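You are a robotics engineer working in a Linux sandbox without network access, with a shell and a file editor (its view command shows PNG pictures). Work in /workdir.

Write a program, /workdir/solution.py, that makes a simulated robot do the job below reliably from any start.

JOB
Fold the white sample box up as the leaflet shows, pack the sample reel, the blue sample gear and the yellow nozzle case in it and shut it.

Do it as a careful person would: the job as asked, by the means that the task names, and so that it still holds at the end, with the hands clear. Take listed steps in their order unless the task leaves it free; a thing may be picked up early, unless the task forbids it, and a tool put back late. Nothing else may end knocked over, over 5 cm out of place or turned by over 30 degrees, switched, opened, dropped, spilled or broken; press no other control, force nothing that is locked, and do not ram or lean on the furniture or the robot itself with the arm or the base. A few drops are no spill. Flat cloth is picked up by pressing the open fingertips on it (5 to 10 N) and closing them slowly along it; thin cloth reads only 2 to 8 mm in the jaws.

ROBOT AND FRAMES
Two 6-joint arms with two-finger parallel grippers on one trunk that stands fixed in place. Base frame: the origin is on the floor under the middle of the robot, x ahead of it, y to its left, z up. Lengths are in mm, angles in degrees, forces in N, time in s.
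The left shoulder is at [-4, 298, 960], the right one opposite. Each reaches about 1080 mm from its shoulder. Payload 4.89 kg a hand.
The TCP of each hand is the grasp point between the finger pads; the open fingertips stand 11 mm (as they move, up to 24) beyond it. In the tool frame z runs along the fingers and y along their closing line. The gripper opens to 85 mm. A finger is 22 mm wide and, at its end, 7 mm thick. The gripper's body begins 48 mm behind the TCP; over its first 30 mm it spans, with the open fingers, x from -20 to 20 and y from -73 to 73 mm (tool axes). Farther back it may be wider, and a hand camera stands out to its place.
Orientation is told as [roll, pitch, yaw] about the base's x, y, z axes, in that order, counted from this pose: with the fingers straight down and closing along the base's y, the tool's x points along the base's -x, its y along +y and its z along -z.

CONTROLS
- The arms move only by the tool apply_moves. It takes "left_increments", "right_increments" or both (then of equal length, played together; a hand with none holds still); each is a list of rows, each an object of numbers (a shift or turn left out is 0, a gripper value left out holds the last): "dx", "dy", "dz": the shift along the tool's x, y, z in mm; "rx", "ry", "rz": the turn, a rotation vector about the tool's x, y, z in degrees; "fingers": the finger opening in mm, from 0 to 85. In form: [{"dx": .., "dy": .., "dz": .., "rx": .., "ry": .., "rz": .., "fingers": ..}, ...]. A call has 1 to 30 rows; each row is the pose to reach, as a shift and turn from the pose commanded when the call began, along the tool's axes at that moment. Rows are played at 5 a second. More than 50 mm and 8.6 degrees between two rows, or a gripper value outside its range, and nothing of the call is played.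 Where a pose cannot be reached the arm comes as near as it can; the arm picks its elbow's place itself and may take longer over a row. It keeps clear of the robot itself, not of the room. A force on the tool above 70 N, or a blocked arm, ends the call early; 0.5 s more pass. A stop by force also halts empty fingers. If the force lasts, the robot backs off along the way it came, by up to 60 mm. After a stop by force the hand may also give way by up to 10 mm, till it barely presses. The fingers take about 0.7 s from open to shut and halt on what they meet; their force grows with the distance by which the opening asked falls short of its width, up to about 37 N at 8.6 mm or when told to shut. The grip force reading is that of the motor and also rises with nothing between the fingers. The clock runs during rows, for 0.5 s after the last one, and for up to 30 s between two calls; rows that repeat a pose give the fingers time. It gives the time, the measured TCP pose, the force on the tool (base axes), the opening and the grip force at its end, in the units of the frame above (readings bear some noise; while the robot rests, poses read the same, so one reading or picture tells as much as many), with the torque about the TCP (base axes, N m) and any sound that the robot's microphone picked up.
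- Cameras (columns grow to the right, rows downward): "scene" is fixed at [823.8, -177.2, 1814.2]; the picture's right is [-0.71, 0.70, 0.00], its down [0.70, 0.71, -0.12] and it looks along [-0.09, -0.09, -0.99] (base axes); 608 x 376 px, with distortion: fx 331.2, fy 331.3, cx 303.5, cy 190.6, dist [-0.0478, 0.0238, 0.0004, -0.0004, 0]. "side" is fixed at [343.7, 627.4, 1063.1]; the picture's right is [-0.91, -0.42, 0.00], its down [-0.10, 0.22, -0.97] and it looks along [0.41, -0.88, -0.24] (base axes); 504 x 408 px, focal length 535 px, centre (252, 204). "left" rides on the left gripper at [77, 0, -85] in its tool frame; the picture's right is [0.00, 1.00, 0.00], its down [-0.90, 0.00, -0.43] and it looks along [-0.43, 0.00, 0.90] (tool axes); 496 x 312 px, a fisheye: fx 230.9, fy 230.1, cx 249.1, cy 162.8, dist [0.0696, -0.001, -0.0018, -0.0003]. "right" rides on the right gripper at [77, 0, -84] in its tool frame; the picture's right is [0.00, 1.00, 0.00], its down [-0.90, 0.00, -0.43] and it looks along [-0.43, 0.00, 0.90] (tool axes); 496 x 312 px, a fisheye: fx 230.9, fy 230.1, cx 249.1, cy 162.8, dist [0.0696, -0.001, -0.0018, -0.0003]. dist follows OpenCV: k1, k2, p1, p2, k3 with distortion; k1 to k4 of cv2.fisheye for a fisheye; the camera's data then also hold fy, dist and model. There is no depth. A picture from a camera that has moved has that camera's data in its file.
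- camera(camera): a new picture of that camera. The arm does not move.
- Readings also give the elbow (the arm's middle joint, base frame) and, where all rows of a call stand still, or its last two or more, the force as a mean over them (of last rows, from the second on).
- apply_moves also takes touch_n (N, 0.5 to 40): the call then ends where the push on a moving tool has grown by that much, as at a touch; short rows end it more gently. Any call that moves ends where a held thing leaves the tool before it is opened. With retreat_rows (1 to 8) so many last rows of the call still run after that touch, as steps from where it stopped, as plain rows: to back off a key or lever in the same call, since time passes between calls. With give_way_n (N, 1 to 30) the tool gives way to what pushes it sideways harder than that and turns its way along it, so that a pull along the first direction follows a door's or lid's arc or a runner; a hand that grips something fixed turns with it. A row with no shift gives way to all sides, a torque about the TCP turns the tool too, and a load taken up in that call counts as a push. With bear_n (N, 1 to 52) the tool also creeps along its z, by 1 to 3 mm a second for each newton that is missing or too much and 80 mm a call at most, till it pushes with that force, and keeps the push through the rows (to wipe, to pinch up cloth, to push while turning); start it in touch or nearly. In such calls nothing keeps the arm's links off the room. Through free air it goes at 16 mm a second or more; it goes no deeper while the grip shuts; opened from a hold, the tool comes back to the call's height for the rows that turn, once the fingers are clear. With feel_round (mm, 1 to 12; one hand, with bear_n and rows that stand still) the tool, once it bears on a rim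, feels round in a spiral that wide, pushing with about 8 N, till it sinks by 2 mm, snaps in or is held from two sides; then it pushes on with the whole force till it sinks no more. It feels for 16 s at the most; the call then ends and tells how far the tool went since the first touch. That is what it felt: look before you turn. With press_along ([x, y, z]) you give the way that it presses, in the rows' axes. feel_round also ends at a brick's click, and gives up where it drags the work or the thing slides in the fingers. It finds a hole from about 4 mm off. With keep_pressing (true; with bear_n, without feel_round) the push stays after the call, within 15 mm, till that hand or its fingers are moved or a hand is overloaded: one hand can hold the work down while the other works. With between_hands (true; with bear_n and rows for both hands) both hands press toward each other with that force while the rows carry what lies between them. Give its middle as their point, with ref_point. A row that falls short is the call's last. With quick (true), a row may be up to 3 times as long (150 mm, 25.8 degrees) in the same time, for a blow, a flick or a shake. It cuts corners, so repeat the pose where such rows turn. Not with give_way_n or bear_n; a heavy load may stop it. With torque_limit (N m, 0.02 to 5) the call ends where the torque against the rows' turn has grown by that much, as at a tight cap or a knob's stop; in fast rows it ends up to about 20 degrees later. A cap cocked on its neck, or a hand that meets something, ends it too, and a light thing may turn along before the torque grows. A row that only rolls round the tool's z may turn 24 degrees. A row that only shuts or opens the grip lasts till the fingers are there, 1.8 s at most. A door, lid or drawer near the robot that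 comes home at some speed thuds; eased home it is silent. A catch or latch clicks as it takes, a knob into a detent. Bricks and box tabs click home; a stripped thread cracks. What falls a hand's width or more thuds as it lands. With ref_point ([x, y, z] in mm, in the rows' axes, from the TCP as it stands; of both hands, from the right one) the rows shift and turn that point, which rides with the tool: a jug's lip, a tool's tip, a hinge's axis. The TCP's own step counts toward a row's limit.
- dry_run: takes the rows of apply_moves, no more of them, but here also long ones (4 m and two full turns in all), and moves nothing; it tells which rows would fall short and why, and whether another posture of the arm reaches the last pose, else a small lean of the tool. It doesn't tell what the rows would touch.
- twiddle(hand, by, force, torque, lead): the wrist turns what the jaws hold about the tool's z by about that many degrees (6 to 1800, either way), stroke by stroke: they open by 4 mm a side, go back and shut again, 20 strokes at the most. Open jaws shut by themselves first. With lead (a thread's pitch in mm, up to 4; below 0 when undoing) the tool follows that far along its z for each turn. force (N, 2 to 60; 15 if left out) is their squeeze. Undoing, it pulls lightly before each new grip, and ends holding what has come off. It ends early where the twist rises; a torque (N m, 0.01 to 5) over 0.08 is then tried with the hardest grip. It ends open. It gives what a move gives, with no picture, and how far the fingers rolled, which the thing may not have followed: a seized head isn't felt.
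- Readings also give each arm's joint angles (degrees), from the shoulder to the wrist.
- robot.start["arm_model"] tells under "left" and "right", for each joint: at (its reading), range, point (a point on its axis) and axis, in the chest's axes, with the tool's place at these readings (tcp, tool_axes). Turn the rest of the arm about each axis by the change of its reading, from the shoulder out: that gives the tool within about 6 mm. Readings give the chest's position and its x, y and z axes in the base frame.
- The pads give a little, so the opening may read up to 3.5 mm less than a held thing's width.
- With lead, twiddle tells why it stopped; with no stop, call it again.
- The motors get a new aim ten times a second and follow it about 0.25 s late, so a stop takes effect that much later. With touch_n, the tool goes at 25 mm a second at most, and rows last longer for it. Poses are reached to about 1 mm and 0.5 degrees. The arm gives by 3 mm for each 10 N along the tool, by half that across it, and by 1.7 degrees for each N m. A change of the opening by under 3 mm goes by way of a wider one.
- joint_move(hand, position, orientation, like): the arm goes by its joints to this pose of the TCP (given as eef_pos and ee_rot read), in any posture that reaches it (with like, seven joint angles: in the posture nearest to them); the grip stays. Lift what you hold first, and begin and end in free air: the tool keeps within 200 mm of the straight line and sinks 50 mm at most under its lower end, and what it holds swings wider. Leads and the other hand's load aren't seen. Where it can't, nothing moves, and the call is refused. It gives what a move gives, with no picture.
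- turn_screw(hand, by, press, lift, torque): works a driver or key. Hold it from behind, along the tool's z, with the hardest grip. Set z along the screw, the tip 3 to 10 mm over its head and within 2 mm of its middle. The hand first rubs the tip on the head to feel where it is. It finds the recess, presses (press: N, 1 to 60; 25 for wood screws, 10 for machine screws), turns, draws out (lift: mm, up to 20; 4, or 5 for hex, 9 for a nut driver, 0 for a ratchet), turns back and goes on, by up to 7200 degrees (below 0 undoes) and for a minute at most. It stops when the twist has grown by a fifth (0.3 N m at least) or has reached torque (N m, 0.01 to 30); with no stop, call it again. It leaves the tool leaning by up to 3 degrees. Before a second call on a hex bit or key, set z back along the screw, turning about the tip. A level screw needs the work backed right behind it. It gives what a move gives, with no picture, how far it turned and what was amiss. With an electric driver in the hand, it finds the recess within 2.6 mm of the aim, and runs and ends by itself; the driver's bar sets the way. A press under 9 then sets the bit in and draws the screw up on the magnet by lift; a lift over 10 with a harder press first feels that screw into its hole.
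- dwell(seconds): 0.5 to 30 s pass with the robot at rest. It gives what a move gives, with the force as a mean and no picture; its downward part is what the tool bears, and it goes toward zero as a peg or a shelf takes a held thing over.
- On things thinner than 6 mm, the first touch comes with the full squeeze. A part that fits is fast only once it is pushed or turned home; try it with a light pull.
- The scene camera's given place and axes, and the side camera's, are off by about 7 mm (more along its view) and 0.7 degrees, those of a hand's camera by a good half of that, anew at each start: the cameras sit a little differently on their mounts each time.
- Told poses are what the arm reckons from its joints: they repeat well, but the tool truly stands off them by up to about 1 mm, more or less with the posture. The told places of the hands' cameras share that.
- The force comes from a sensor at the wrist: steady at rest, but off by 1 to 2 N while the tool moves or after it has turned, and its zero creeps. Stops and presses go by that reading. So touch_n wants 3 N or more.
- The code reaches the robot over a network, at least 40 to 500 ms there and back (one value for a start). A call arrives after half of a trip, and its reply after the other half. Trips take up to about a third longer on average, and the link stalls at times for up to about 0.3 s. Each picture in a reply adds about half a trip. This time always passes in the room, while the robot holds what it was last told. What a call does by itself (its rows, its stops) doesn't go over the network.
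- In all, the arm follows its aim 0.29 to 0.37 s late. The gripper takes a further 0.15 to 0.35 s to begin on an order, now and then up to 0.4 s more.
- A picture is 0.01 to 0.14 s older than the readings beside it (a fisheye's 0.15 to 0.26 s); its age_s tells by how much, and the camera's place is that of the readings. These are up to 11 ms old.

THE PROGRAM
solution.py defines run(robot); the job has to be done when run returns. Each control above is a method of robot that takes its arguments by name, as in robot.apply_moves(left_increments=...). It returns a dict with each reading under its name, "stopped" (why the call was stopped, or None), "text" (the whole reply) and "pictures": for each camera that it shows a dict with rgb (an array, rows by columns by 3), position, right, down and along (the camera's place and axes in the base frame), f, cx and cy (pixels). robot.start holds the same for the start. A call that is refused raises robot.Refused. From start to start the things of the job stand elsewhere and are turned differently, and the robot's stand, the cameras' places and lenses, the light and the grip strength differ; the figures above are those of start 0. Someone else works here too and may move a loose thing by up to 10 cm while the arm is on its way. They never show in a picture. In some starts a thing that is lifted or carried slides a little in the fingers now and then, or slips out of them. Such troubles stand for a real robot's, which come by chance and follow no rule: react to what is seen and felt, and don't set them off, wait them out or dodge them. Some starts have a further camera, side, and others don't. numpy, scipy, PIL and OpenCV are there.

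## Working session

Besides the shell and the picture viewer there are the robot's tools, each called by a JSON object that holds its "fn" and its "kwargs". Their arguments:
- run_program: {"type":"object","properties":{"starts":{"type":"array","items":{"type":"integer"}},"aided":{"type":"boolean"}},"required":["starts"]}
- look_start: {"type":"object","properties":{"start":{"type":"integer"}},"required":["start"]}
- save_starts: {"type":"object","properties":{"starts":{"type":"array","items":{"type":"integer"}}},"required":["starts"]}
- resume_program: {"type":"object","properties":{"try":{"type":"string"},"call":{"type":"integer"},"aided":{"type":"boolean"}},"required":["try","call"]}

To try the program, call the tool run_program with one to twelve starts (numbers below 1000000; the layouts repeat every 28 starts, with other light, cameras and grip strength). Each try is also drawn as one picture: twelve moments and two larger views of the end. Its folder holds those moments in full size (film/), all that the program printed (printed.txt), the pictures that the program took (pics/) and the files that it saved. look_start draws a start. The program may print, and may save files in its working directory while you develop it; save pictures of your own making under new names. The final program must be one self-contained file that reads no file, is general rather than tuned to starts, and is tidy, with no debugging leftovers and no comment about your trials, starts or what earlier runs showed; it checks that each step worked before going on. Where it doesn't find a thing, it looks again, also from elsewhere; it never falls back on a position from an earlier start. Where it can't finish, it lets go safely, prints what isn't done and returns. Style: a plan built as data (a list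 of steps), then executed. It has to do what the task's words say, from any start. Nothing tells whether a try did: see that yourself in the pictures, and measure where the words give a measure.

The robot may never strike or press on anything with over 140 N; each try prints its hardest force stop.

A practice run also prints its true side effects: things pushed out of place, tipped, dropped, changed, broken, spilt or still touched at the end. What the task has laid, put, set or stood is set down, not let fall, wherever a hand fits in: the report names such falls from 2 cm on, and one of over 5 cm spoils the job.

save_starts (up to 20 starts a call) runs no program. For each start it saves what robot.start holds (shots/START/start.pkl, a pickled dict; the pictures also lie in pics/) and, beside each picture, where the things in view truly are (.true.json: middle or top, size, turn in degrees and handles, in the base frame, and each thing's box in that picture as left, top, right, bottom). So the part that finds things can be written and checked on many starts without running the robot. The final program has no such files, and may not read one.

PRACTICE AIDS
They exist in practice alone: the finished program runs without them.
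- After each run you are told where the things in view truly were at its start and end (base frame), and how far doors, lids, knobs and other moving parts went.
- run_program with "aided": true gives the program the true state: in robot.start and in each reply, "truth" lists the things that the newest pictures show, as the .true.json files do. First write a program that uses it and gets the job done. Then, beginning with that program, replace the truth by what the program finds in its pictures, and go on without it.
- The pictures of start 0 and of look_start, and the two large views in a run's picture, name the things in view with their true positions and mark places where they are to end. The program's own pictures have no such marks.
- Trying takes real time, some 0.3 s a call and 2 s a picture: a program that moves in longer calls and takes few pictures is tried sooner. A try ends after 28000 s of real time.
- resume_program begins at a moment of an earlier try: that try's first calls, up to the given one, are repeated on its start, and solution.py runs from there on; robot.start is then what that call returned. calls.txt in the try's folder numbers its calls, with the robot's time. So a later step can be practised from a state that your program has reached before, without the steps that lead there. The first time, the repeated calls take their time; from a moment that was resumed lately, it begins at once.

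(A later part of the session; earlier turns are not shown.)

```bash
cd /workdir; for r in 024 025; do echo == $r; cut -c1-260 runs/${r}_*/log.txt | sed -e 's/t=[0-9.]* //' | grep -v '^box' | head -75; done | cut -c1-230 | head -120
```

```text
== 024
[1]  L [-0.1, 220.4, 199.9] F[-0.6, -0.4, -0.1] w0.0 R [-220.6, -314.5, 253.5] F[0.4, 0.5, 0.2] w85.3 |  [642.0, -18.0, 741.0] 4.0 0
[2]  L [-0.2, 220.1, 200.0] F[-0.0, -0.1, -0.6] w0.0 R [-0.1, -119.6, 199.9] F[2.3, 4.1, -2.6] w0.0 |  [642.0, -18.0, 741.0] 4.0 0
[3]  L [-0.3, 220.2, 200.1] F[-0.1, -0.4, -0.1] w0.0 R [-0.7, -29.5, 13.9] F[2.8, 4.7, -2.3] w0.0 |  [642.0, -18.0, 741.0] 4.0 0
[4] touch L [-0.1, 220.1, 199.9] F[0.3, 0.3, -0.7] w0.0 R [0.1, -29.7, 6.6] F[-0.5, -0.1, 1.5] w0.0 |  [642.0, -18.0, 741.0] 4.0 0 stopped in row 1 (right hand): TOUCH's line, as far along as t
[5] hold L [-0.6, 220.1, 200.7] F[0.0, 0.6, -0.1] w0.0 R [-0.1, -29.6, 6.2] F[-8.6, -0.2, 31.3] w0.0 |  [642.0, -18.0, 741.0] 4.0 0
edge 51.8 52.9 [-5.2  0.   2.1] -1.3
[11] lift L [-115.0, 20.0, 39.0] F[-3.5, 0.3, 2.1] w0.0 R [2.5, -29.9, 6.0] F[0.5, 0.2, 29.0] w0.0 | LS=62 [645.0, -18.0, 741.0] 3.0 0
[12] over L [-53.6, 19.7, 24.4] F[-7.2, 1.6, 6.8] w0.0 R [2.5, -29.9, 6.0] F[0.6, -0.1, 29.3] w0.0 | LS=147 LF=-18 LB=-18 [645.0, -18.0, 741.0] 3.0 0
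[13] dwell L [-52.7, 19.6, 23.2] F[-3.2, 0.4, 3.6] w0.0 R [2.6, -30.0, 6.0] F[0.6, 0.4, 29.2] w0.0 | LS=150 LF=-28 LB=-28 [645.0, -18.0, 741.0] 3.0 0
[14] back L [-104.8, 19.9, 40.2] F[1.5, 0.3, 0.2] w0.0 R [2.5, -30.0, 6.0] F[0.6, -0.0, 29.3] w0.0 | LS=89 LF=-13 LB=-13 [645.0, -18.0, 741.0] 3.0 0
[15] over L [-52.8, 19.5, 24.0] F[-4.2, -0.0, 5.4] w0.0 R [2.6, -30.0, 6.0] F[0.5, 0.1, 29.8] w0.0 | LS=149 LF=-24 LB=-24 [645.0, -18.0, 741.0] 3.0 0
[16] dwell L [-52.2, 19.7, 23.2] F[-3.0, 0.1, 3.8] w0.0 R [2.7, -29.9, 6.0] F[0.8, 0.1, 29.3] w0.0 | LS=150 LF=-28 LB=-28 [645.0, -18.0, 741.0] 3.0 0
[17] back L [-104.1, 19.8, 40.2] F[0.9, 0.4, 0.0] w0.0 R [2.6, -29.9, 6.0] F[0.9, 0.2, 29.4] w0.0 | LS=89 LF=-13 LB=-13 [645.0, -18.0, 741.0] 3.0 0
[18] over L [-53.0, 19.8, 23.4] F[-4.9, 0.9, 5.5] w0.0 R [2.7, -29.9, 6.0] F[1.1, 0.4, 29.2] w0.0 | LS=149 LF=-25 LB=-25 [645.0, -18.0, 741.0] 3.0 0
[19] dwell L [-52.7, 19.7, 22.9] F[-3.1, 0.9, 4.0] w0.0 R [2.7, -30.0, 6.0] F[1.4, 0.4, 29.1] w0.0 | LS=150 LF=-28 LB=-28 [645.0, -18.0, 741.0] 3.0 0
[20] back L [-104.1, 19.8, 40.3] F[-0.3, 1.2, 0.5] w0.0 R [2.6, -30.0, 6.0] F[1.2, -0.1, 29.1] w0.0 | LS=90 LF=-13 LB=-13 [645.0, -18.0, 741.0] 3.0 0
[21]  L [-104.7, 20.4, 89.6] F[-0.3, 0.4, -0.8] w0.0 R [2.6, -30.0, 6.0] F[1.1, -0.2, 28.9] w0.0 | LS=90 LF=-13 LB=-13 [645.0, -18.0, 741.0] 3.0 0
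edge 50.3 52.2 [ 7.6 -1.1 -1.2] -1.8
[28] lift L [114.0, 20.8, 38.2] F[1.0, -0.6, -0.3] w0.0 R [-1.0, -29.7, 5.9] F[-1.0, -0.8, 30.6] w0.0 | LS=90 RS=65 LF=-13 LB=-13 [644.0, -18.0, 741.0] 3.0 0
[29] over L [54.1, 20.1, 25.3] F[5.8, -0.1, 6.5] w0.0 R [-1.0, -29.7, 5.9] F[-0.9, -0.5, 30.0] w0.0 | LS=90 RS=147 LF=-13 RF=-18 LB=-13 RB=-18 [644.0, -18.0, 741.0] 3.0 0
[30] back L [103.8, 20.7, 40.4] F[0.2, -0.6, -1.0] w0.0 R [-1.1, -29.7, 5.9] F[-1.4, -0.5, 30.3] w0.0 | LS=90 RS=77 LF=-13 RF=-6 LB=-13 RB=-6 [644.0, -18.0, 741.0] 3.0 0
[31] over L [53.8, 20.5, 24.6] F[7.1, -0.4, 4.7] w0.0 R [-1.1, -29.7, 5.9] F[-1.3, -0.0, 29.8] w0.0 | LS=90 RS=148 LF=-13 RF=-21 LB=-13 RB=-21 [644.0, -18.0, 741.0] 3.0 0
[32] back L [103.9, 20.0, 40.0] F[0.3, -0.5, -0.7] w0.0 R [-1.1, -29.7, 5.9] F[-0.8, -0.1, 29.7] w0.0 | LS=90 RS=80 LF=-13 RF=-7 LB=-13 RB=-7 [644.0, -18.0, 741.0] 3.0 0
[33] over L [54.0, 20.5, 24.5] F[7.0, -0.9, 4.5] w0.0 R [-1.1, -29.7, 5.9] F[-1.1, -0.3, 29.6] w0.0 | LS=90 RS=148 LF=-13 RF=-22 LB=-13 RB=-22 [644.0, -18.0, 741.0] 3.0 0
[34] back L [104.0, 20.6, 40.1] F[0.4, -0.9, -0.4] w0.0 R [-1.1, -29.7, 5.9] F[-1.6, -0.2, 29.9] w0.0 | LS=90 RS=82 LF=-13 RF=-8 LB=-13 RB=-8 [644.0, -18.0, 741.0] 3.0 0
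[35] over L [53.7, 21.0, 24.7] F[5.2, 1.2, 4.4] w0.0 R [-1.1, -29.7, 5.9] F[-0.8, -0.3, 29.9] w0.0 | LS=90 RS=148 LF=-13 RF=-22 LB=-13 RB=-22 [644.0, -18.0, 741.0] 3.0 0
[36] back L [103.4, 20.4, 39.7] F[-0.2, 0.1, -0.5] w0.0 R [-1.1, -29.7, 5.9] F[-1.7, -0.0, 30.5] w0.0 | LS=90 RS=84 LF=-13 RF=-8 LB=-13 RB=-8 [644.0, -18.0, 741.0] 3.0 0
[37] over L [54.1, 20.7, 24.4] F[4.8, 2.2, 4.6] w0.0 R [-1.1, -29.7, 5.9] F[-1.6, -0.7, 29.3] w0.0 | LS=90 RS=148 LF=-13 RF=-22 LB=-13 RB=-22 [644.0, -18.0, 741.0] 3.0 0
[38] back L [103.8, 20.4, 40.7] F[0.3, -0.1, -0.4] w0.0 R [-1.1, -29.7, 5.9] F[-2.1, -0.9, 29.9] w0.0 | LS=90 RS=86 LF=-13 RF=-9 LB=-13 RB=-9 [644.0, -18.0, 741.0] 3.0 0
[39] over L [53.7, 20.1, 24.6] F[6.6, -0.5, 3.3] w0.0 R [-1.1, -29.7, 5.9] F[-1.5, -0.9, 29.4] w0.0 | LS=90 RS=148 LF=-13 RF=-22 LB=-13 RB=-22 [644.0, -18.0, 741.0] 3.0 0
[40] back L [104.0, 20.2, 40.1] F[-0.4, -0.6, -1.2] w0.0 R [-1.1, -29.7, 5.9] F[-1.6, -0.8, 29.2] w0.0 | LS=90 RS=86 LF=-13 RF=-9 LB=-13 RB=-9 [644.0, -18.0, 741.0] 3.0 0
[41] over L [53.7, 20.3, 24.3] F[6.1, -0.2, 4.2] w0.0 R [-1.2, -29.7, 5.9] F[-1.4, -0.6, 29.3] w0.0 | LS=90 RS=148 LF=-13 RF=-23 LB=-13 RB=-23 [644.0, -18.0, 741.0] 4.0 0
[42] back L [103.4, 20.3, 39.9] F[0.8, -0.6, -1.1] w0.0 R [-1.2, -29.7, 5.9] F[-1.5, -0.6, 29.9] w0.0 | LS=90 RS=87 LF=-13 RF=-10 LB=-13 RB=-9 [644.0, -18.0, 741.0] 4.0 0
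[43] over L [53.8, 20.5, 24.0] F[5.6, 1.0, 4.9] w0.0 R [-1.2, -29.7, 5.9] F[-1.9, -1.0, 29.1] w0.0 | LS=90 RS=148 LF=-13 RF=-23 LB=-13 RB=-23 [644.0, -18.0, 741.0] 4.0 0
[44] back L [103.6, 20.3, 40.3] F[-0.0, -0.1, -0.6] w0.0 R [-1.2, -29.7, 5.9] F[-1.9, -1.2, 29.6] w0.0 | LS=90 RS=87 LF=-13 RF=-10 LB=-13 RB=-10 [644.0, -18.0, 741.0] 4.0 0
[45]  L [104.4, 20.4, 88.9] F[0.9, -0.8, -1.3] w0.0 R [-1.2, -29.7, 5.9] F[-2.3, -0.9, 30.6] w0.0 | LS=90 RS=87 LF=-13 RF=-10 LB=-13 RB=-10 [644.0, -18.0, 741.0] 4.0 0
[46] pic L [105.5, 20.2, 88.9] F[0.9, -0.9, -1.3] w0.0 R [-0.3, -29.5, 5.9] F[-2.3, -0.9, 30.6] w0.0 | LS=90 RS=87 LF=-13 RF=-10 LB=-13 RB=-10 [644.0, -18.0, 741.0] 4.0 0
[47] ear L [59.3, 26.5, 20.9] F[0.3, 0.4, -1.4] w0.0 R [-0.3, -29.6, 5.9] F[-1.7, -0.8, 28.7] w0.0 | LS=90 RS=80 LF=-13 RF=-10 LB=-13 RB=165 [644.0, -18.0, 741.0] 4.0 0
[48] earback L [41.0, 89.5, 76.0] F[0.5, 0.1, -0.9] w0.0 R [-0.2, -29.6, 5.9] F[-2.2, -0.8, 28.7] w0.0 | LS=90 RS=79 LF=-13 RF=-10 LB=-13 RB=85 [644.0, -18.0, 741.0] 4.0 0
[49] ear L [-46.7, 35.2, 21.4] F[0.0, 0.0, -1.3] w0.0 R [-0.2, -29.6, 5.9] F[-1.3, -0.2, 29.6] w0.0 | LS=86 RS=79 LF=-13 RF=-10 LB=147 RB=85 [644.0, -18.0, 741.0] 4.0 0
[50] ear L [-59.9, 26.5, 21.3] F[1.4, -0.1, -0.9] w0.0 R [-0.2, -29.6, 5.9] F[-1.7, -1.0, 29.8] w0.0 | LS=81 RS=79 LF=-13 RF=-10 LB=164 RB=85 [644.0, -18.0, 741.0] 4.0 0
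[51] earback L [-41.7, 89.6, 76.3] F[0.2, 0.1, -1.7] w0.0 R [-0.2, -29.6, 5.9] F[-1.4, -1.0, 29.6] w0.0 | LS=80 RS=79 LF=-13 RF=-10 LB=85 RB=85 [644.0, -18.0, 741.0] 4.0 0
A done 51
[52]  L [-40.0, 89.4, 76.1] F[0.5, -0.5, -1.7] w0.0 R [-2.3, -28.7, 27.1] F[0.1, -0.6, 0.4] w0.0 | LS=80 RS=79 LF=-13 RF=-10 LB=85 RB=85 [643.0, -18.0, 741.0] 3.0 0
[53]  L [-40.0, 89.4, 76.1] F[1.0, -0.5, -1.4] w0.0 R [-2.3, -28.6, 100.2] F[-0.0, -0.5, -0.9] w0.0 | LS=80 RS=79 LF=-13 RF=-10 LB=85 RB=85 [643.0, -18.0, 741.0] 3.0 0
[54]  L [-40.0, 89.5, 76.2] F[0.2, 0.3, -0.6] w0.0 R [0.5, -160.1, 101.2] F[-3.8, -4.9, 1.3] w0.0 | LS=80 LF=-13 RF=-10 LB=85 RB=85 [643.0, -18.0, 741.0] 3.0 0
[55]  L [0.2, 19.7, 108.6] F[-0.7, 4.9, 0.7] w0.0 R [0.4, -160.1, 101.1] F[-3.4, -4.3, 1.9] w0.0 | LS=80 RS=79 LF=-13 RF=-10 LB=85 RB=85 [643.0, -18.0, 741.0] 3.0 0
[56]  L [0.1, 9.7, 13.5] F[-0.9, 4.9, 0.4] w0.0 R [0.4, -160.2, 101.2] F[-3.4, -3.9, 1.9] w0.0 | LS=80 RS=79 LF=-13 RF=-10 LB=85 RB=85 [643.0, -18.0, 741.0] 3.0 0
[57] touch L [0.1, 10.1, 7.6] F[0.2, 1.2, 1.1] w0.0 R [0.4, -160.1, 101.1] F[-3.7, -4.0, 2.1] w0.0 | LS=80 RS=79 LF=-13 RF=-10 LB=85 RB=85 [643.0, -18.0, 741.0] 3.0 0 stopped in row 1 (left hand): TOUCH's line, as far along as th
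[58] hold L [0.1, 10.0, 7.1] F[-6.8, 1.5, 31.4] w0.0 R [-0.2, -160.0, 101.9] F[-3.6, -3.9, 1.8] w0.0 | LS=80 RS=79 LF=-13 RF=-10 LB=85 RB=85 [643.0, -18.0, 741.0] 3.0 0
[59] ear L [1.1, 10.3, 7.1] F[-5.0, 1.7, 31.6] w0.0 R [46.3, -33.3, 22.9] F[-5.0, -5.0, 2.1] w0.0 | LS=80 RS=83 LF=-13 RF=148 LB=85 RB=85 [644.0, -18.0, 741.0] 3.0 0
[60] ear L [1.1, 10.3, 7.1] F[-5.3, 1.7, 31.9] w0.0 R [56.6, -24.2, 23.1] F[-4.0, -4.5, 2.4] w0.0 | LS=80 RS=79 LF=-13 RF=161 LB=85 RB=85 [644.0, -18.0, 741.0] 3.0 0
[61] earback L [1.2, 10.3, 7.1] F[-5.1, 1.7, 31.4] w0.0 R [39.0, -89.9, 78.1] F[-4.1, -4.6, 1.6] w0.0 | LS=80 RS=79 LF=-13 RF=85 LB=85 RB=85 [644.0, -18.0, 741.0] 3.0 0
[62] ear L [1.3, 10.3, 7.0] F[-4.0, 1.0, 31.0] w0.0 R [-45.9, -33.4, 22.7] F[-3.0, -5.4, 3.1] w0.0 | LS=86 RS=79 LF=148 RF=85 LB=85 RB=85 [644.0, -18.0, 741.0] 3.0 0
[63] ear L [1.4, 10.3, 7.0] F[-4.0, 1.1, 30.9] w0.0 R [-55.8, -25.0, 23.1] F[-3.4, -5.1, 2.2] w0.0 | LS=82 RS=79 LF=161 RF=85 LB=85 RB=85 [644.0, -18.0, 741.0] 3.0 0
[64] earback L [1.4, 10.3, 7.0] F[-3.2, 0.7, 30.3] w0.0 R [-38.2, -90.4, 78.5] F[-3.5, -4.3, 1.1] w0.0 | LS=81 RS=79 LF=83 RF=85 LB=84 RB=85 [644.0, -18.0, 741.0] 3.0 0
edge 50.5 51.5 [-1.7 -2.8 -0.3] -2.6
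[70] lift L [1.2, 10.9, 7.1] F[-2.8, 2.0, 30.7] w0.0 R [0.2, -162.8, 42.9] F[-4.3, -10.5, 13.9] w0.0 | LS=81 RS=79 LF=83 RF=85 LB=84 RB=85 WT=3 IW=59 [644.0, -18.0, 741.0] 3.0 0
[71] over L [1.2, 10.9, 7.1] F[-3.3, 1.9, 30.0] w0.0 R [0.1, -130.1, 40.1] F[0.6, -2.0, -0.5] w0.0 | LS=81 RS=79 LF=83 RF=85 LB=84 RB=85 FW=4 WT=12 IW=88 [644.0, -18.0, 741.0] 3.0 0
[72]  L [1.5, 10.8, 6.8] F[-3.1, 2.0, 30.4] w0.0 R [0.1, -184.5, 45.4] F[-0.6, 0.7, 0.2] w0.0 | LS=81 RS=79 LF=83 RF=85 LB=84 RB=85 FW=1 WT=1 IW=42 [644.0, -18.0, 741.0] 3.0 0
[73]  L [1.5, 10.8, 6.9] F[-2.5, 2.1, 31.0] w0.0 R [0.1, -189.5, 60.1] F[-3.5, -5.4, -0.1] w35.9 | LS=81 RS=79 LF=83 RF=85 LB=84 RB=85 FW=1 WT=1 IW=42 [645.0, -18.0, 741.0] 3.0 0
[74]  L [1.6, 10.7, 6.8] F[-2.4, 0.9, 30.3] w0.0 R [-0.1, -189.9, 59.9] F[-3.1, -4.5, 0.7] w0.0 | LS=81 RS=79 LF=83 RF=85 LB=84 RB=85 FW=1 WT=1 IW=42 [645.0, -18.0, 741.0] 3.0 0
[75]  L [0.9, 10.4, 6.9] F[-2.2, 1.0, 30.9] w0.0 R [0.3, -185.8, 59.1] F[0.3, -0.8, -0.9] w0.0 | LS=81 RS=79 LF=83 RF=85 LB=84 RB=85 FW=1 WT=1 IW=42 [645.0, -18.0, 741.0] 3.0 0
[76]  L [1.1, 10.4, 6.9] F[-2.6, 1.1, 30.5] w0.0 R [-0.3, -139.8, 19.2] F[-1.3, -3.5, 0.0] w0.0 | LS=81 RS=79 LF=83 RF=85 LB=84 RB=85 FW=3 WT=8 IW=78 [645.0, -18.0, 741.0] 3.0 0
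[77] a30 L [1.1, 10.4, 6.9] F[-2.6, 1.6, 30.4] w0.0 R [-0.2, -119.6, 45.5] F[1.5, -2.6, 0.1] w0.0 | LS=81 RS=79 LF=83 RF=85 LB=84 RB=85 FW=33 WT=10 IW=81 [645.0, -18.0, 741.0] 3.0 0
[78] a60 L [1.1, 10.4, 6.9] F[-2.5, 1.3, 30.4] w0.0 R [0.1, -93.8, 63.1] F[0.8, -2.1, -0.4] w0.0 | LS=81 RS=79 LF=84 RF=85 LB=84 RB=85 FW=63 WT=7 IW=68 [645.0, -18.0, 741.0] 3.0 0
[79] a84 L [1.1, 10.4, 6.9] F[-2.3, 0.9, 30.6] w0.0 R [0.1, -66.6, 64.4] F[0.5, -1.9, 1.3] w0.0 | LS=81 RS=79 LF=89 RF=90 LB=84 RB=85 FW=86 WT=6 IW=65 [645.0, -18.0, 741.0] 3.0 0
[80] level L [1.1, 10.4, 6.9] F[-1.4, 0.8, 30.3] w0.0 R [0.2, -64.5, 61.0] F[-1.5, 0.2, 10.3] w0.0 | LS=81 RS=80 LF=89 RF=92 LB=84 RB=85 FW=87 WT=6 IW=75 [645.0, -18.0, 741.0] 3.0 0
[81]  L [1.2, 10.3, 6.8] F[-2.4, 1.7, 30.9] w0.0 R [-0.3, -151.1, 61.6] F[0.4, -0.1, -0.8] w0.0 | LS=81 RS=80 LF=83 RF=85 LB=84 RB=85 FW=44 WT=2 IW=44 [645.0, -18.0, 741.0] 3.0 0
B1 done 81
[82]  L [0.8, 10.5, 6.9] F[-1.7, 1.3, 30.3] w0.0 R [0.5, -162.2, 53.0] F[-2.9, -5.3, 0.3] w38.1 | LS=81 RS=80 LF=83 RF=85 LB=84 RB=85 FW=44 WT=2 IW=44 [645.0, -18.0, 741.0] 3.0 0
[83]  L [0.8, 10.5, 6.9] F[-1.6, 1.1, 30.6] w0.0 R [-0.4, -138.2, 52.0] F[-3.3, -5.3, 0.9] w38.1 | LS=81 RS=80 LF=83 RF=85 LB=84 RB=85 FW=46 WT=2 IW=44 [645.0, -18.0, 741.0] 3.0 0
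[84] a55 L [0.8, 10.4, 6.9] F[-1.9, 0.7, 30.6] w0.0 R [0.2, -118.4, 61.6] F[-2.7, -6.2, 0.5] w38.1 | LS=81 RS=80 LF=83 RF=85 LB=84 RB=85 FW=60 WT=2 IW=45 [645.0, -18.0, 741.0] 3.0 0
[85] a70 L [0.8, 10.4, 6.9] F[-2.2, 0.6, 30.8] w0.0 R [0.4, -96.6, 64.3] F[-4.0, -6.1, 1.0] w38.1 | LS=81 RS=80 LF=86 RF=86 LB=84 RB=85 FW=74 WT=2 IW=50 [645.0, -18.0, 741.0] 3.0 0
[86] a85 L [0.8, 10.4, 6.8] F[-1.9, 1.3, 30.7] w0.0 R [-0.1, -75.9, 60.6] F[-3.8, -6.0, 1.2] w38.1 | LS=81 RS=80 LF=89 RF=90 LB=84 RB=85 FW=89 WT=4 IW=57 [645.0, -18.0, 741.0] 3.0 0
== 025
[1]  L [0.8, 10.6, 6.8] F[-4.1, 0.6, 31.3] w0.0 R [-111.4, -40.7, 38.1] F[-3.4, -4.6, 2.3] w0.0 | LS=81 RS=79 LF=83 RF=85 LB=84 RB=85 [644.0, -18.0, 741.0] 3.0 0
[2] nudge L [0.9, 10.6, 6.8] F[-3.4, 0.1, 30.3] w0.0 R [-92.5, -40.6, 37.8] F[-0.8, 0.2, 0.6] w0.0 | LS=91 RS=79 LF=83 RF=85 LB=84 RB=85 [644.0, -18.0, 741.0] 3.0 0 stopped in row 8 (right hand): TOUCH's line, as far along as t
[3] nudged L [0.9, 10.6, 6.8] F[-3.9, 0.4, 30.7] w0.0 R [-106.2, -40.6, 74.9] F[-0.4, -0.3, -0.2] w0.0 | LS=91 RS=79 LF=83 RF=85 LB=84 RB=85 [644.0, -18.0, 741.0] 3.0 0
[4]  L [1.0, 10.6, 6.8] F[-4.4, 0.8, 30.8] w0.0 R [111.0, -40.1, 38.8] F[-0.3, 0.5, -0.2] w0.0 | LS=91 RS=79 LF=83 RF=85 LB=84 RB=85 [644.0, -18.0, 741.0] 3.0 0
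[5] nudge L [1.0, 10.5, 6.9] F[-3.8, 1.2, 30.7] w0.0 R [92.0, -39.7, 38.0] F[0.5, -0.0, -0.1] w0.0 | LS=90 RS=91 LF=83 RF=85 LB=84 RB=85 [644.0, -18.0, 741.0] 3.0 0 stopped in row 8 (right hand): TOUCH's line, as far along as t
[6] nudged L [1.0, 10.6, 6.8] F[-3.6, 0.5, 30.3] w0.0 R [105.5, -40.4, 75.3] F[0.5, 0.1, 0.2] w0.0 | LS=90 RS=88 LF=83 RF=85 LB=84 RB=85 [644.0, -18.0, 741.0] 3.0 0
edge 49.0 51.5 [ 1.  -5.6  3.3] -2.2
[13] lift L [1.3, 10.8, 6.8] F[-2.4, -0.1, 30.5] w0.0 R [0.5, -161.3, 36.8] F[0.4, -2.6, 0.9] w0.0 | LS=90 RS=88 LF=83 RF=85 LB=84 RB=85 WT=12 IW=52 [645.0, -18.0, 741.0] 3.0 0
[14] over L [1.3, 10.8, 6.9] F[-2.3, 0.7, 29.8] w0.0 R [0.5, -130.1, 40.6] F[-0.2, -1.7, 0.4] w0.0 | LS=90 RS=88 LF=83 RF=85 LB=84 RB=85 FW=5 WT=12 IW=88 [645.0, -18.0, 741.0] 3.0 0
[15]  L [0.8, 10.6, 6.8] F[-2.6, 1.3, 31.1] w0.0 R [0.5, -186.5, 58.7] F[0.6, -0.0, 0.1] w0.0 | LS=90 RS=88 LF=83 RF=85 LB=84 RB=85 WT=1 IW=42 [645.0, -18.0, 741.0] 3.0 0
[16]  L [0.8, 10.6, 6.9] F[-1.5, 0.6, 30.3] w0.0 R [0.6, -139.9, 19.0] F[0.7, -2.8, 0.3] w0.0 | LS=90 RS=88 LF=83 RF=85 LB=84 RB=85 FW=4 WT=7 IW=76 [645.0, -18.0, 741.0] 3.0 0
[17] a30 L [0.8, 10.6, 6.9] F[-1.3, 0.4, 30.4] w0.0 R [0.5, -120.6, 45.4] F[0.8, -2.2, 0.3] w0.0 | LS=88 RS=88 LF=83 RF=85 LB=84 RB=85 FW=33 WT=10 IW=79 [645.0, -18.0, 741.0] 3.0 0
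[18] a60 L [0.8, 10.6, 6.9] F[-1.8, 0.9, 30.2] w0.0 R [0.6, -94.2, 62.9] F[-0.0, -1.8, 1.1] w0.0 | LS=86 RS=86 LF=86 RF=87 LB=84 RB=85 FW=64 WT=7 IW=65 [645.0, -18.0, 741.0] 3.0 0
[19] a84 L [0.9, 10.6, 6.9] F[-2.0, 0.6, 30.2] w0.0 R [0.5, -67.1, 63.9] F[-0.3, -1.0, 1.6] w0.0 | LS=85 RS=86 LF=89 RF=89 LB=84 RB=85 FW=88 WT=6 IW=62 [645.0, -18.0, 741.0] 3.0 0
[20] level L [1.0, 10.6, 6.9] F[-1.6, 0.8, 30.1] w0.0 R [0.6, -65.8, 57.9] F[-0.2, -0.2, 5.8] w0.0 | LS=85 RS=86 LF=89 RF=89 LB=84 RB=85 FW=87 WT=9 IW=81 [645.0, -18.0, 741.0] 3.0 0
[21]  L [0.9, 10.6, 6.9] F[-1.5, 1.0, 30.1] w0.0 R [0.2, -151.1, 61.0] F[-0.1, 0.8, -0.2] w0.0 | LS=85 RS=86 LF=83 RF=85 LB=84 RB=85 FW=44 WT=2 IW=43 [645.0, -18.0, 741.0] 3.0 0
B1 done 21
[22]  L [0.5, 10.6, 6.8] F[-1.8, 1.3, 30.6] w0.0 R [0.8, -162.5, 52.2] F[-3.8, -5.0, 0.4] w38.1 | LS=85 RS=86 LF=83 RF=85 LB=84 RB=85 FW=44 WT=2 IW=43 [645.0, -18.0, 741.0] 3.0 0
[23]  L [0.7, 10.6, 6.9] F[-1.1, 0.8, 29.7] w0.0 R [0.6, -139.3, 52.0] F[-3.5, -5.1, 0.2] w38.1 | LS=85 RS=86 LF=83 RF=85 LB=84 RB=85 FW=45 WT=2 IW=43 [645.0, -18.0, 741.0] 3.0 0
[24] a55 L [0.7, 10.5, 6.9] F[-1.0, 0.8, 29.7] w0.0 R [0.6, -118.4, 61.6] F[-3.3, -4.8, 0.1] w38.1 | LS=84 RS=86 LF=85 RF=86 LB=84 RB=85 FW=60 WT=2 IW=45 [645.0, -18.0, 741.0] 3.0 0
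[25] a70 L [0.7, 10.5, 6.9] F[-1.3, 0.9, 29.6] w0.0 R [-0.2, -97.0, 64.1] F[-3.2, -4.9, 0.6] w38.1 | LS=84 RS=85 LF=87 RF=88 LB=84 RB=85 FW=74 WT=2 IW=49 [645.0, -18.0, 741.0] 3.0 0
[26] a85 L [0.7, 10.5, 6.9] F[-1.5, 0.9, 29.4] w0.0 R [0.2, -76.6, 60.5] F[-3.6, -5.6, 0.6] w38.1 | LS=84 RS=85 LF=90 RF=90 LB=84 RB=85 FW=90 WT=4 IW=56 [645.0, -18.0, 741.0] 3.0 0
[27] b85 L [0.7, 10.5, 6.9] F[-1.3, 0.9, 29.9] w0.0 R [0.4, -74.0, 55.5] F[-3.7, -5.3, 2.4] w38.1 | LS=84 RS=85 LF=90 RF=90 LB=84 RB=85 FW=89 WT=6 IW=69 [645.0, -18.0, 741.0] 3.0 0
[28] b97 L [0.7, 10.5, 6.9] F[-0.6, 1.4, 30.2] w0.0 R [0.4, -73.3, 51.6] F[-4.2, -4.6, 3.8] w38.1 | LS=84 RS=85 LF=90 RF=90 LB=84 RB=85 FW=89 WT=9 IW=81 [645.0, -18.0, 741.0] 3.0 0
[29] b107 L [0.7, 10.5, 6.9] F[-0.8, 1.3, 29.9] w0.0 R [0.4, -71.4, 46.3] F[-4.2, -6.7, 5.1] w38.1 | LS=84 RS=85 LF=93 RF=94 LB=84 RB=85 FW=91 WT=13 IW=94 [645.0, -18.0, 741.0] 3.0 0
[30] b117 L [0.7, 10.5, 6.8] F[-1.0, 1.2, 30.2] w0.0 R [0.6, -70.3, 41.0] F[-3.6, -5.0, 4.1] w38.1 | LS=84 RS=85 LF=91 RF=91 LB=84 RB=85 FW=90 WT=11 IW=110 [645.0, -18.0, 741.0] 3.0 0
[31] b127 L [0.8, 10.5, 6.9] F[-0.5, 0.7, 29.7] w0.0 R [0.7, -71.4, 39.0] F[-5.4, -4.0, 8.3] w38.3 | LS=85 RS=85 LF=90 RF=90 LB=84 RB=85 FW=90 WT=13 IW=114 [645.0, -18.0, 741.0] 3.0 0
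[32]  L [0.8, 10.5, 6.8] F[-0.7, 0.3, 30.0] w0.0 R [0.3, -56.6, 33.9] F[-4.5, -4.7, 1.7] w30.5 | LS=85 RS=85 LF=90 RF=90 LB=84 RB=85 FW=90 WT=9 IW=118 [645.0, -18.0, 741.0] 3.0 0
[33]  L [0.8, 10.5, 6.9] F[-1.0, 0.4, 30.4] w0.0 R [0.1, -57.2, 27.3] F[-3.1, -2.8, 0.5] w26.7 | LS=86 RS=86 LF=90 RF=90 LB=84 RB=85 FW=90 WT=16 IW=123 [645.0, -18.0, 741.0] 3.0 0 stopped in row 4 (right hand): the held thing left
[34]  L [0.8, 10.5, 6.9] F[-1.3, 0.4, 30.1] w0.0 R [0.1, -57.5, 27.6] F[-4.0, -2.5, 0.7] w26.5 | LS=86 RS=86 LF=90 RF=90 LB=84 RB=84 FW=90 WT=16 IW=123 [645.0, -18.0, 741.0] 3.0 0
[35]  L [0.8, 10.5, 6.9] F[-1.5, 0.1, 30.4] w0.0 R [-0.2, -60.4, 24.3] F[-2.3, -4.1, -0.1] w20.0 | LS=87 RS=87 LF=90 RF=90 LB=84 RB=84 FW=90 WT=28 IW=125 [645.0, -18.0, 741.0] 3.0 0 stopped in row 3 (right hand): the held thing le
[36]  L [0.8, 10.5, 6.9] F[-1.0, 0.1, 30.2] w0.0 R [-0.5, -61.1, 23.3] F[-3.7, -3.7, 2.4] w20.0 | LS=87 RS=87 LF=90 RF=90 LB=84 RB=84 FW=90 WT=27 IW=127 [645.0, -18.0, 741.0] 3.0 0
[37]  L [0.8, 10.4, 6.9] F[-0.7, -0.2, 29.9] w0.0 R [-0.2, -64.2, 21.3] F[-3.2, -1.2, 0.8] w12.7 | LS=88 RS=88 LF=90 RF=90 LB=84 RB=84 FW=90 WT=40 IW=127 [645.0, -18.0, 741.0] 3.0 0
[38]  L [0.9, 10.4, 6.9] F[-1.1, -0.2, 30.1] w0.0 R [0.1, -66.0, 20.5] F[-4.4, -5.5, 0.4] w8.9 | LS=88 RS=88 LF=90 RF=90 LB=84 RB=84 FW=90 WT=47 IW=127 [645.0, -18.0, 741.0] 3.0 0 stopped in row 3 (right hand): the held thing left
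[39]  L [0.9, 10.4, 6.9] F[-1.0, -0.3, 30.0] w0.0 R [-0.5, -66.5, 21.6] F[-2.8, -2.6, -1.8] w8.1 | LS=88 RS=88 LF=90 RF=90 LB=84 RB=84 FW=90 WT=50 IW=126 [645.0, -18.0, 741.0] 3.0 0
B done 39
[40]  L [0.9, 10.6, 6.9] F[-1.3, 0.4, 29.9] w0.0 R [-0.5, -66.7, 23.2] F[-3.2, -3.0, 0.8] w18.4 | LS=88 RS=88 LF=90 RF=90 LB=84 RB=84 FW=90 WT=39 IW=126 [645.0, -18.0, 741.0] 3.0 0
[41]  L [0.9, 10.6, 6.8] F[-0.0, -0.1, 29.5] w0.0 R [-38.7, -67.5, 25.9] F[-3.8, -2.4, -0.5] w18.4 | LS=88 RS=88 LF=90 RF=90 LB=84 RB=84 FW=90 WT=40 IW=128 [645.0, -18.0, 741.0] 3.0 0
[42]  L [0.9, 10.6, 6.9] F[-1.1, -0.0, 29.7] w0.0 R [-38.5, -67.5, 26.1] F[-4.3, -2.6, -0.8] w18.4 | LS=88 RS=88 LF=90 RF=90 LB=84 RB=84 FW=90 WT=40 IW=128 [645.0, -18.0, 741.0] 3.0 0
[43]  L [0.9, 10.4, 6.9] F[-0.8, -0.5, 30.1] w0.0 R [-39.3, -66.9, 26.0] F[-2.5, -0.2, 0.0] w7.6 | LS=88 RS=88 LF=90 RF=90 LB=84 RB=84 FW=90 WT=50 IW=127 [645.0, -18.0, 741.0] 3.0 0 stopped in row 5 (right hand): the held thing le
[44]  L [-1.8, 10.6, 28.2] F[0.6, -0.0, -0.4] w0.0 R [-38.9, -68.0, 26.7] F[-3.2, -4.2, 0.1] w7.3 | LS=88 RS=88 LF=90 RF=90 LB=84 RB=84 FW=90 WT=50 IW=127 BW=-1 [645.0, -19.0, 742.0] 4.0 0
[45]  L [-1.2, 10.8, 99.4] F[0.2, 0.7, -0.2] w0.0 R [-38.7, -68.0, 26.6] F[-3.9, -4.6, 0.2] w6.5 | LS=88 RS=88 LF=90 RF=90 LB=84 RB=84 FW=90 WT=53 IW=126 BW=-1 [645.0, -19.0, 742.0] 4.0 0
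[46]  L [60.5, 79.8, 110.2] F[0.8, 0.1, 1.0] w0.0 R [-38.6, -68.1, 26.5] F[-3.9, -3.4, 0.0] w6.5 | LS=88 RS=88 LF=90 RF=90 LB=84 RB=84 FW=90 WT=54 IW=125 BW=-0 [646.0, -19.0, 741.0] 3.0 0
```

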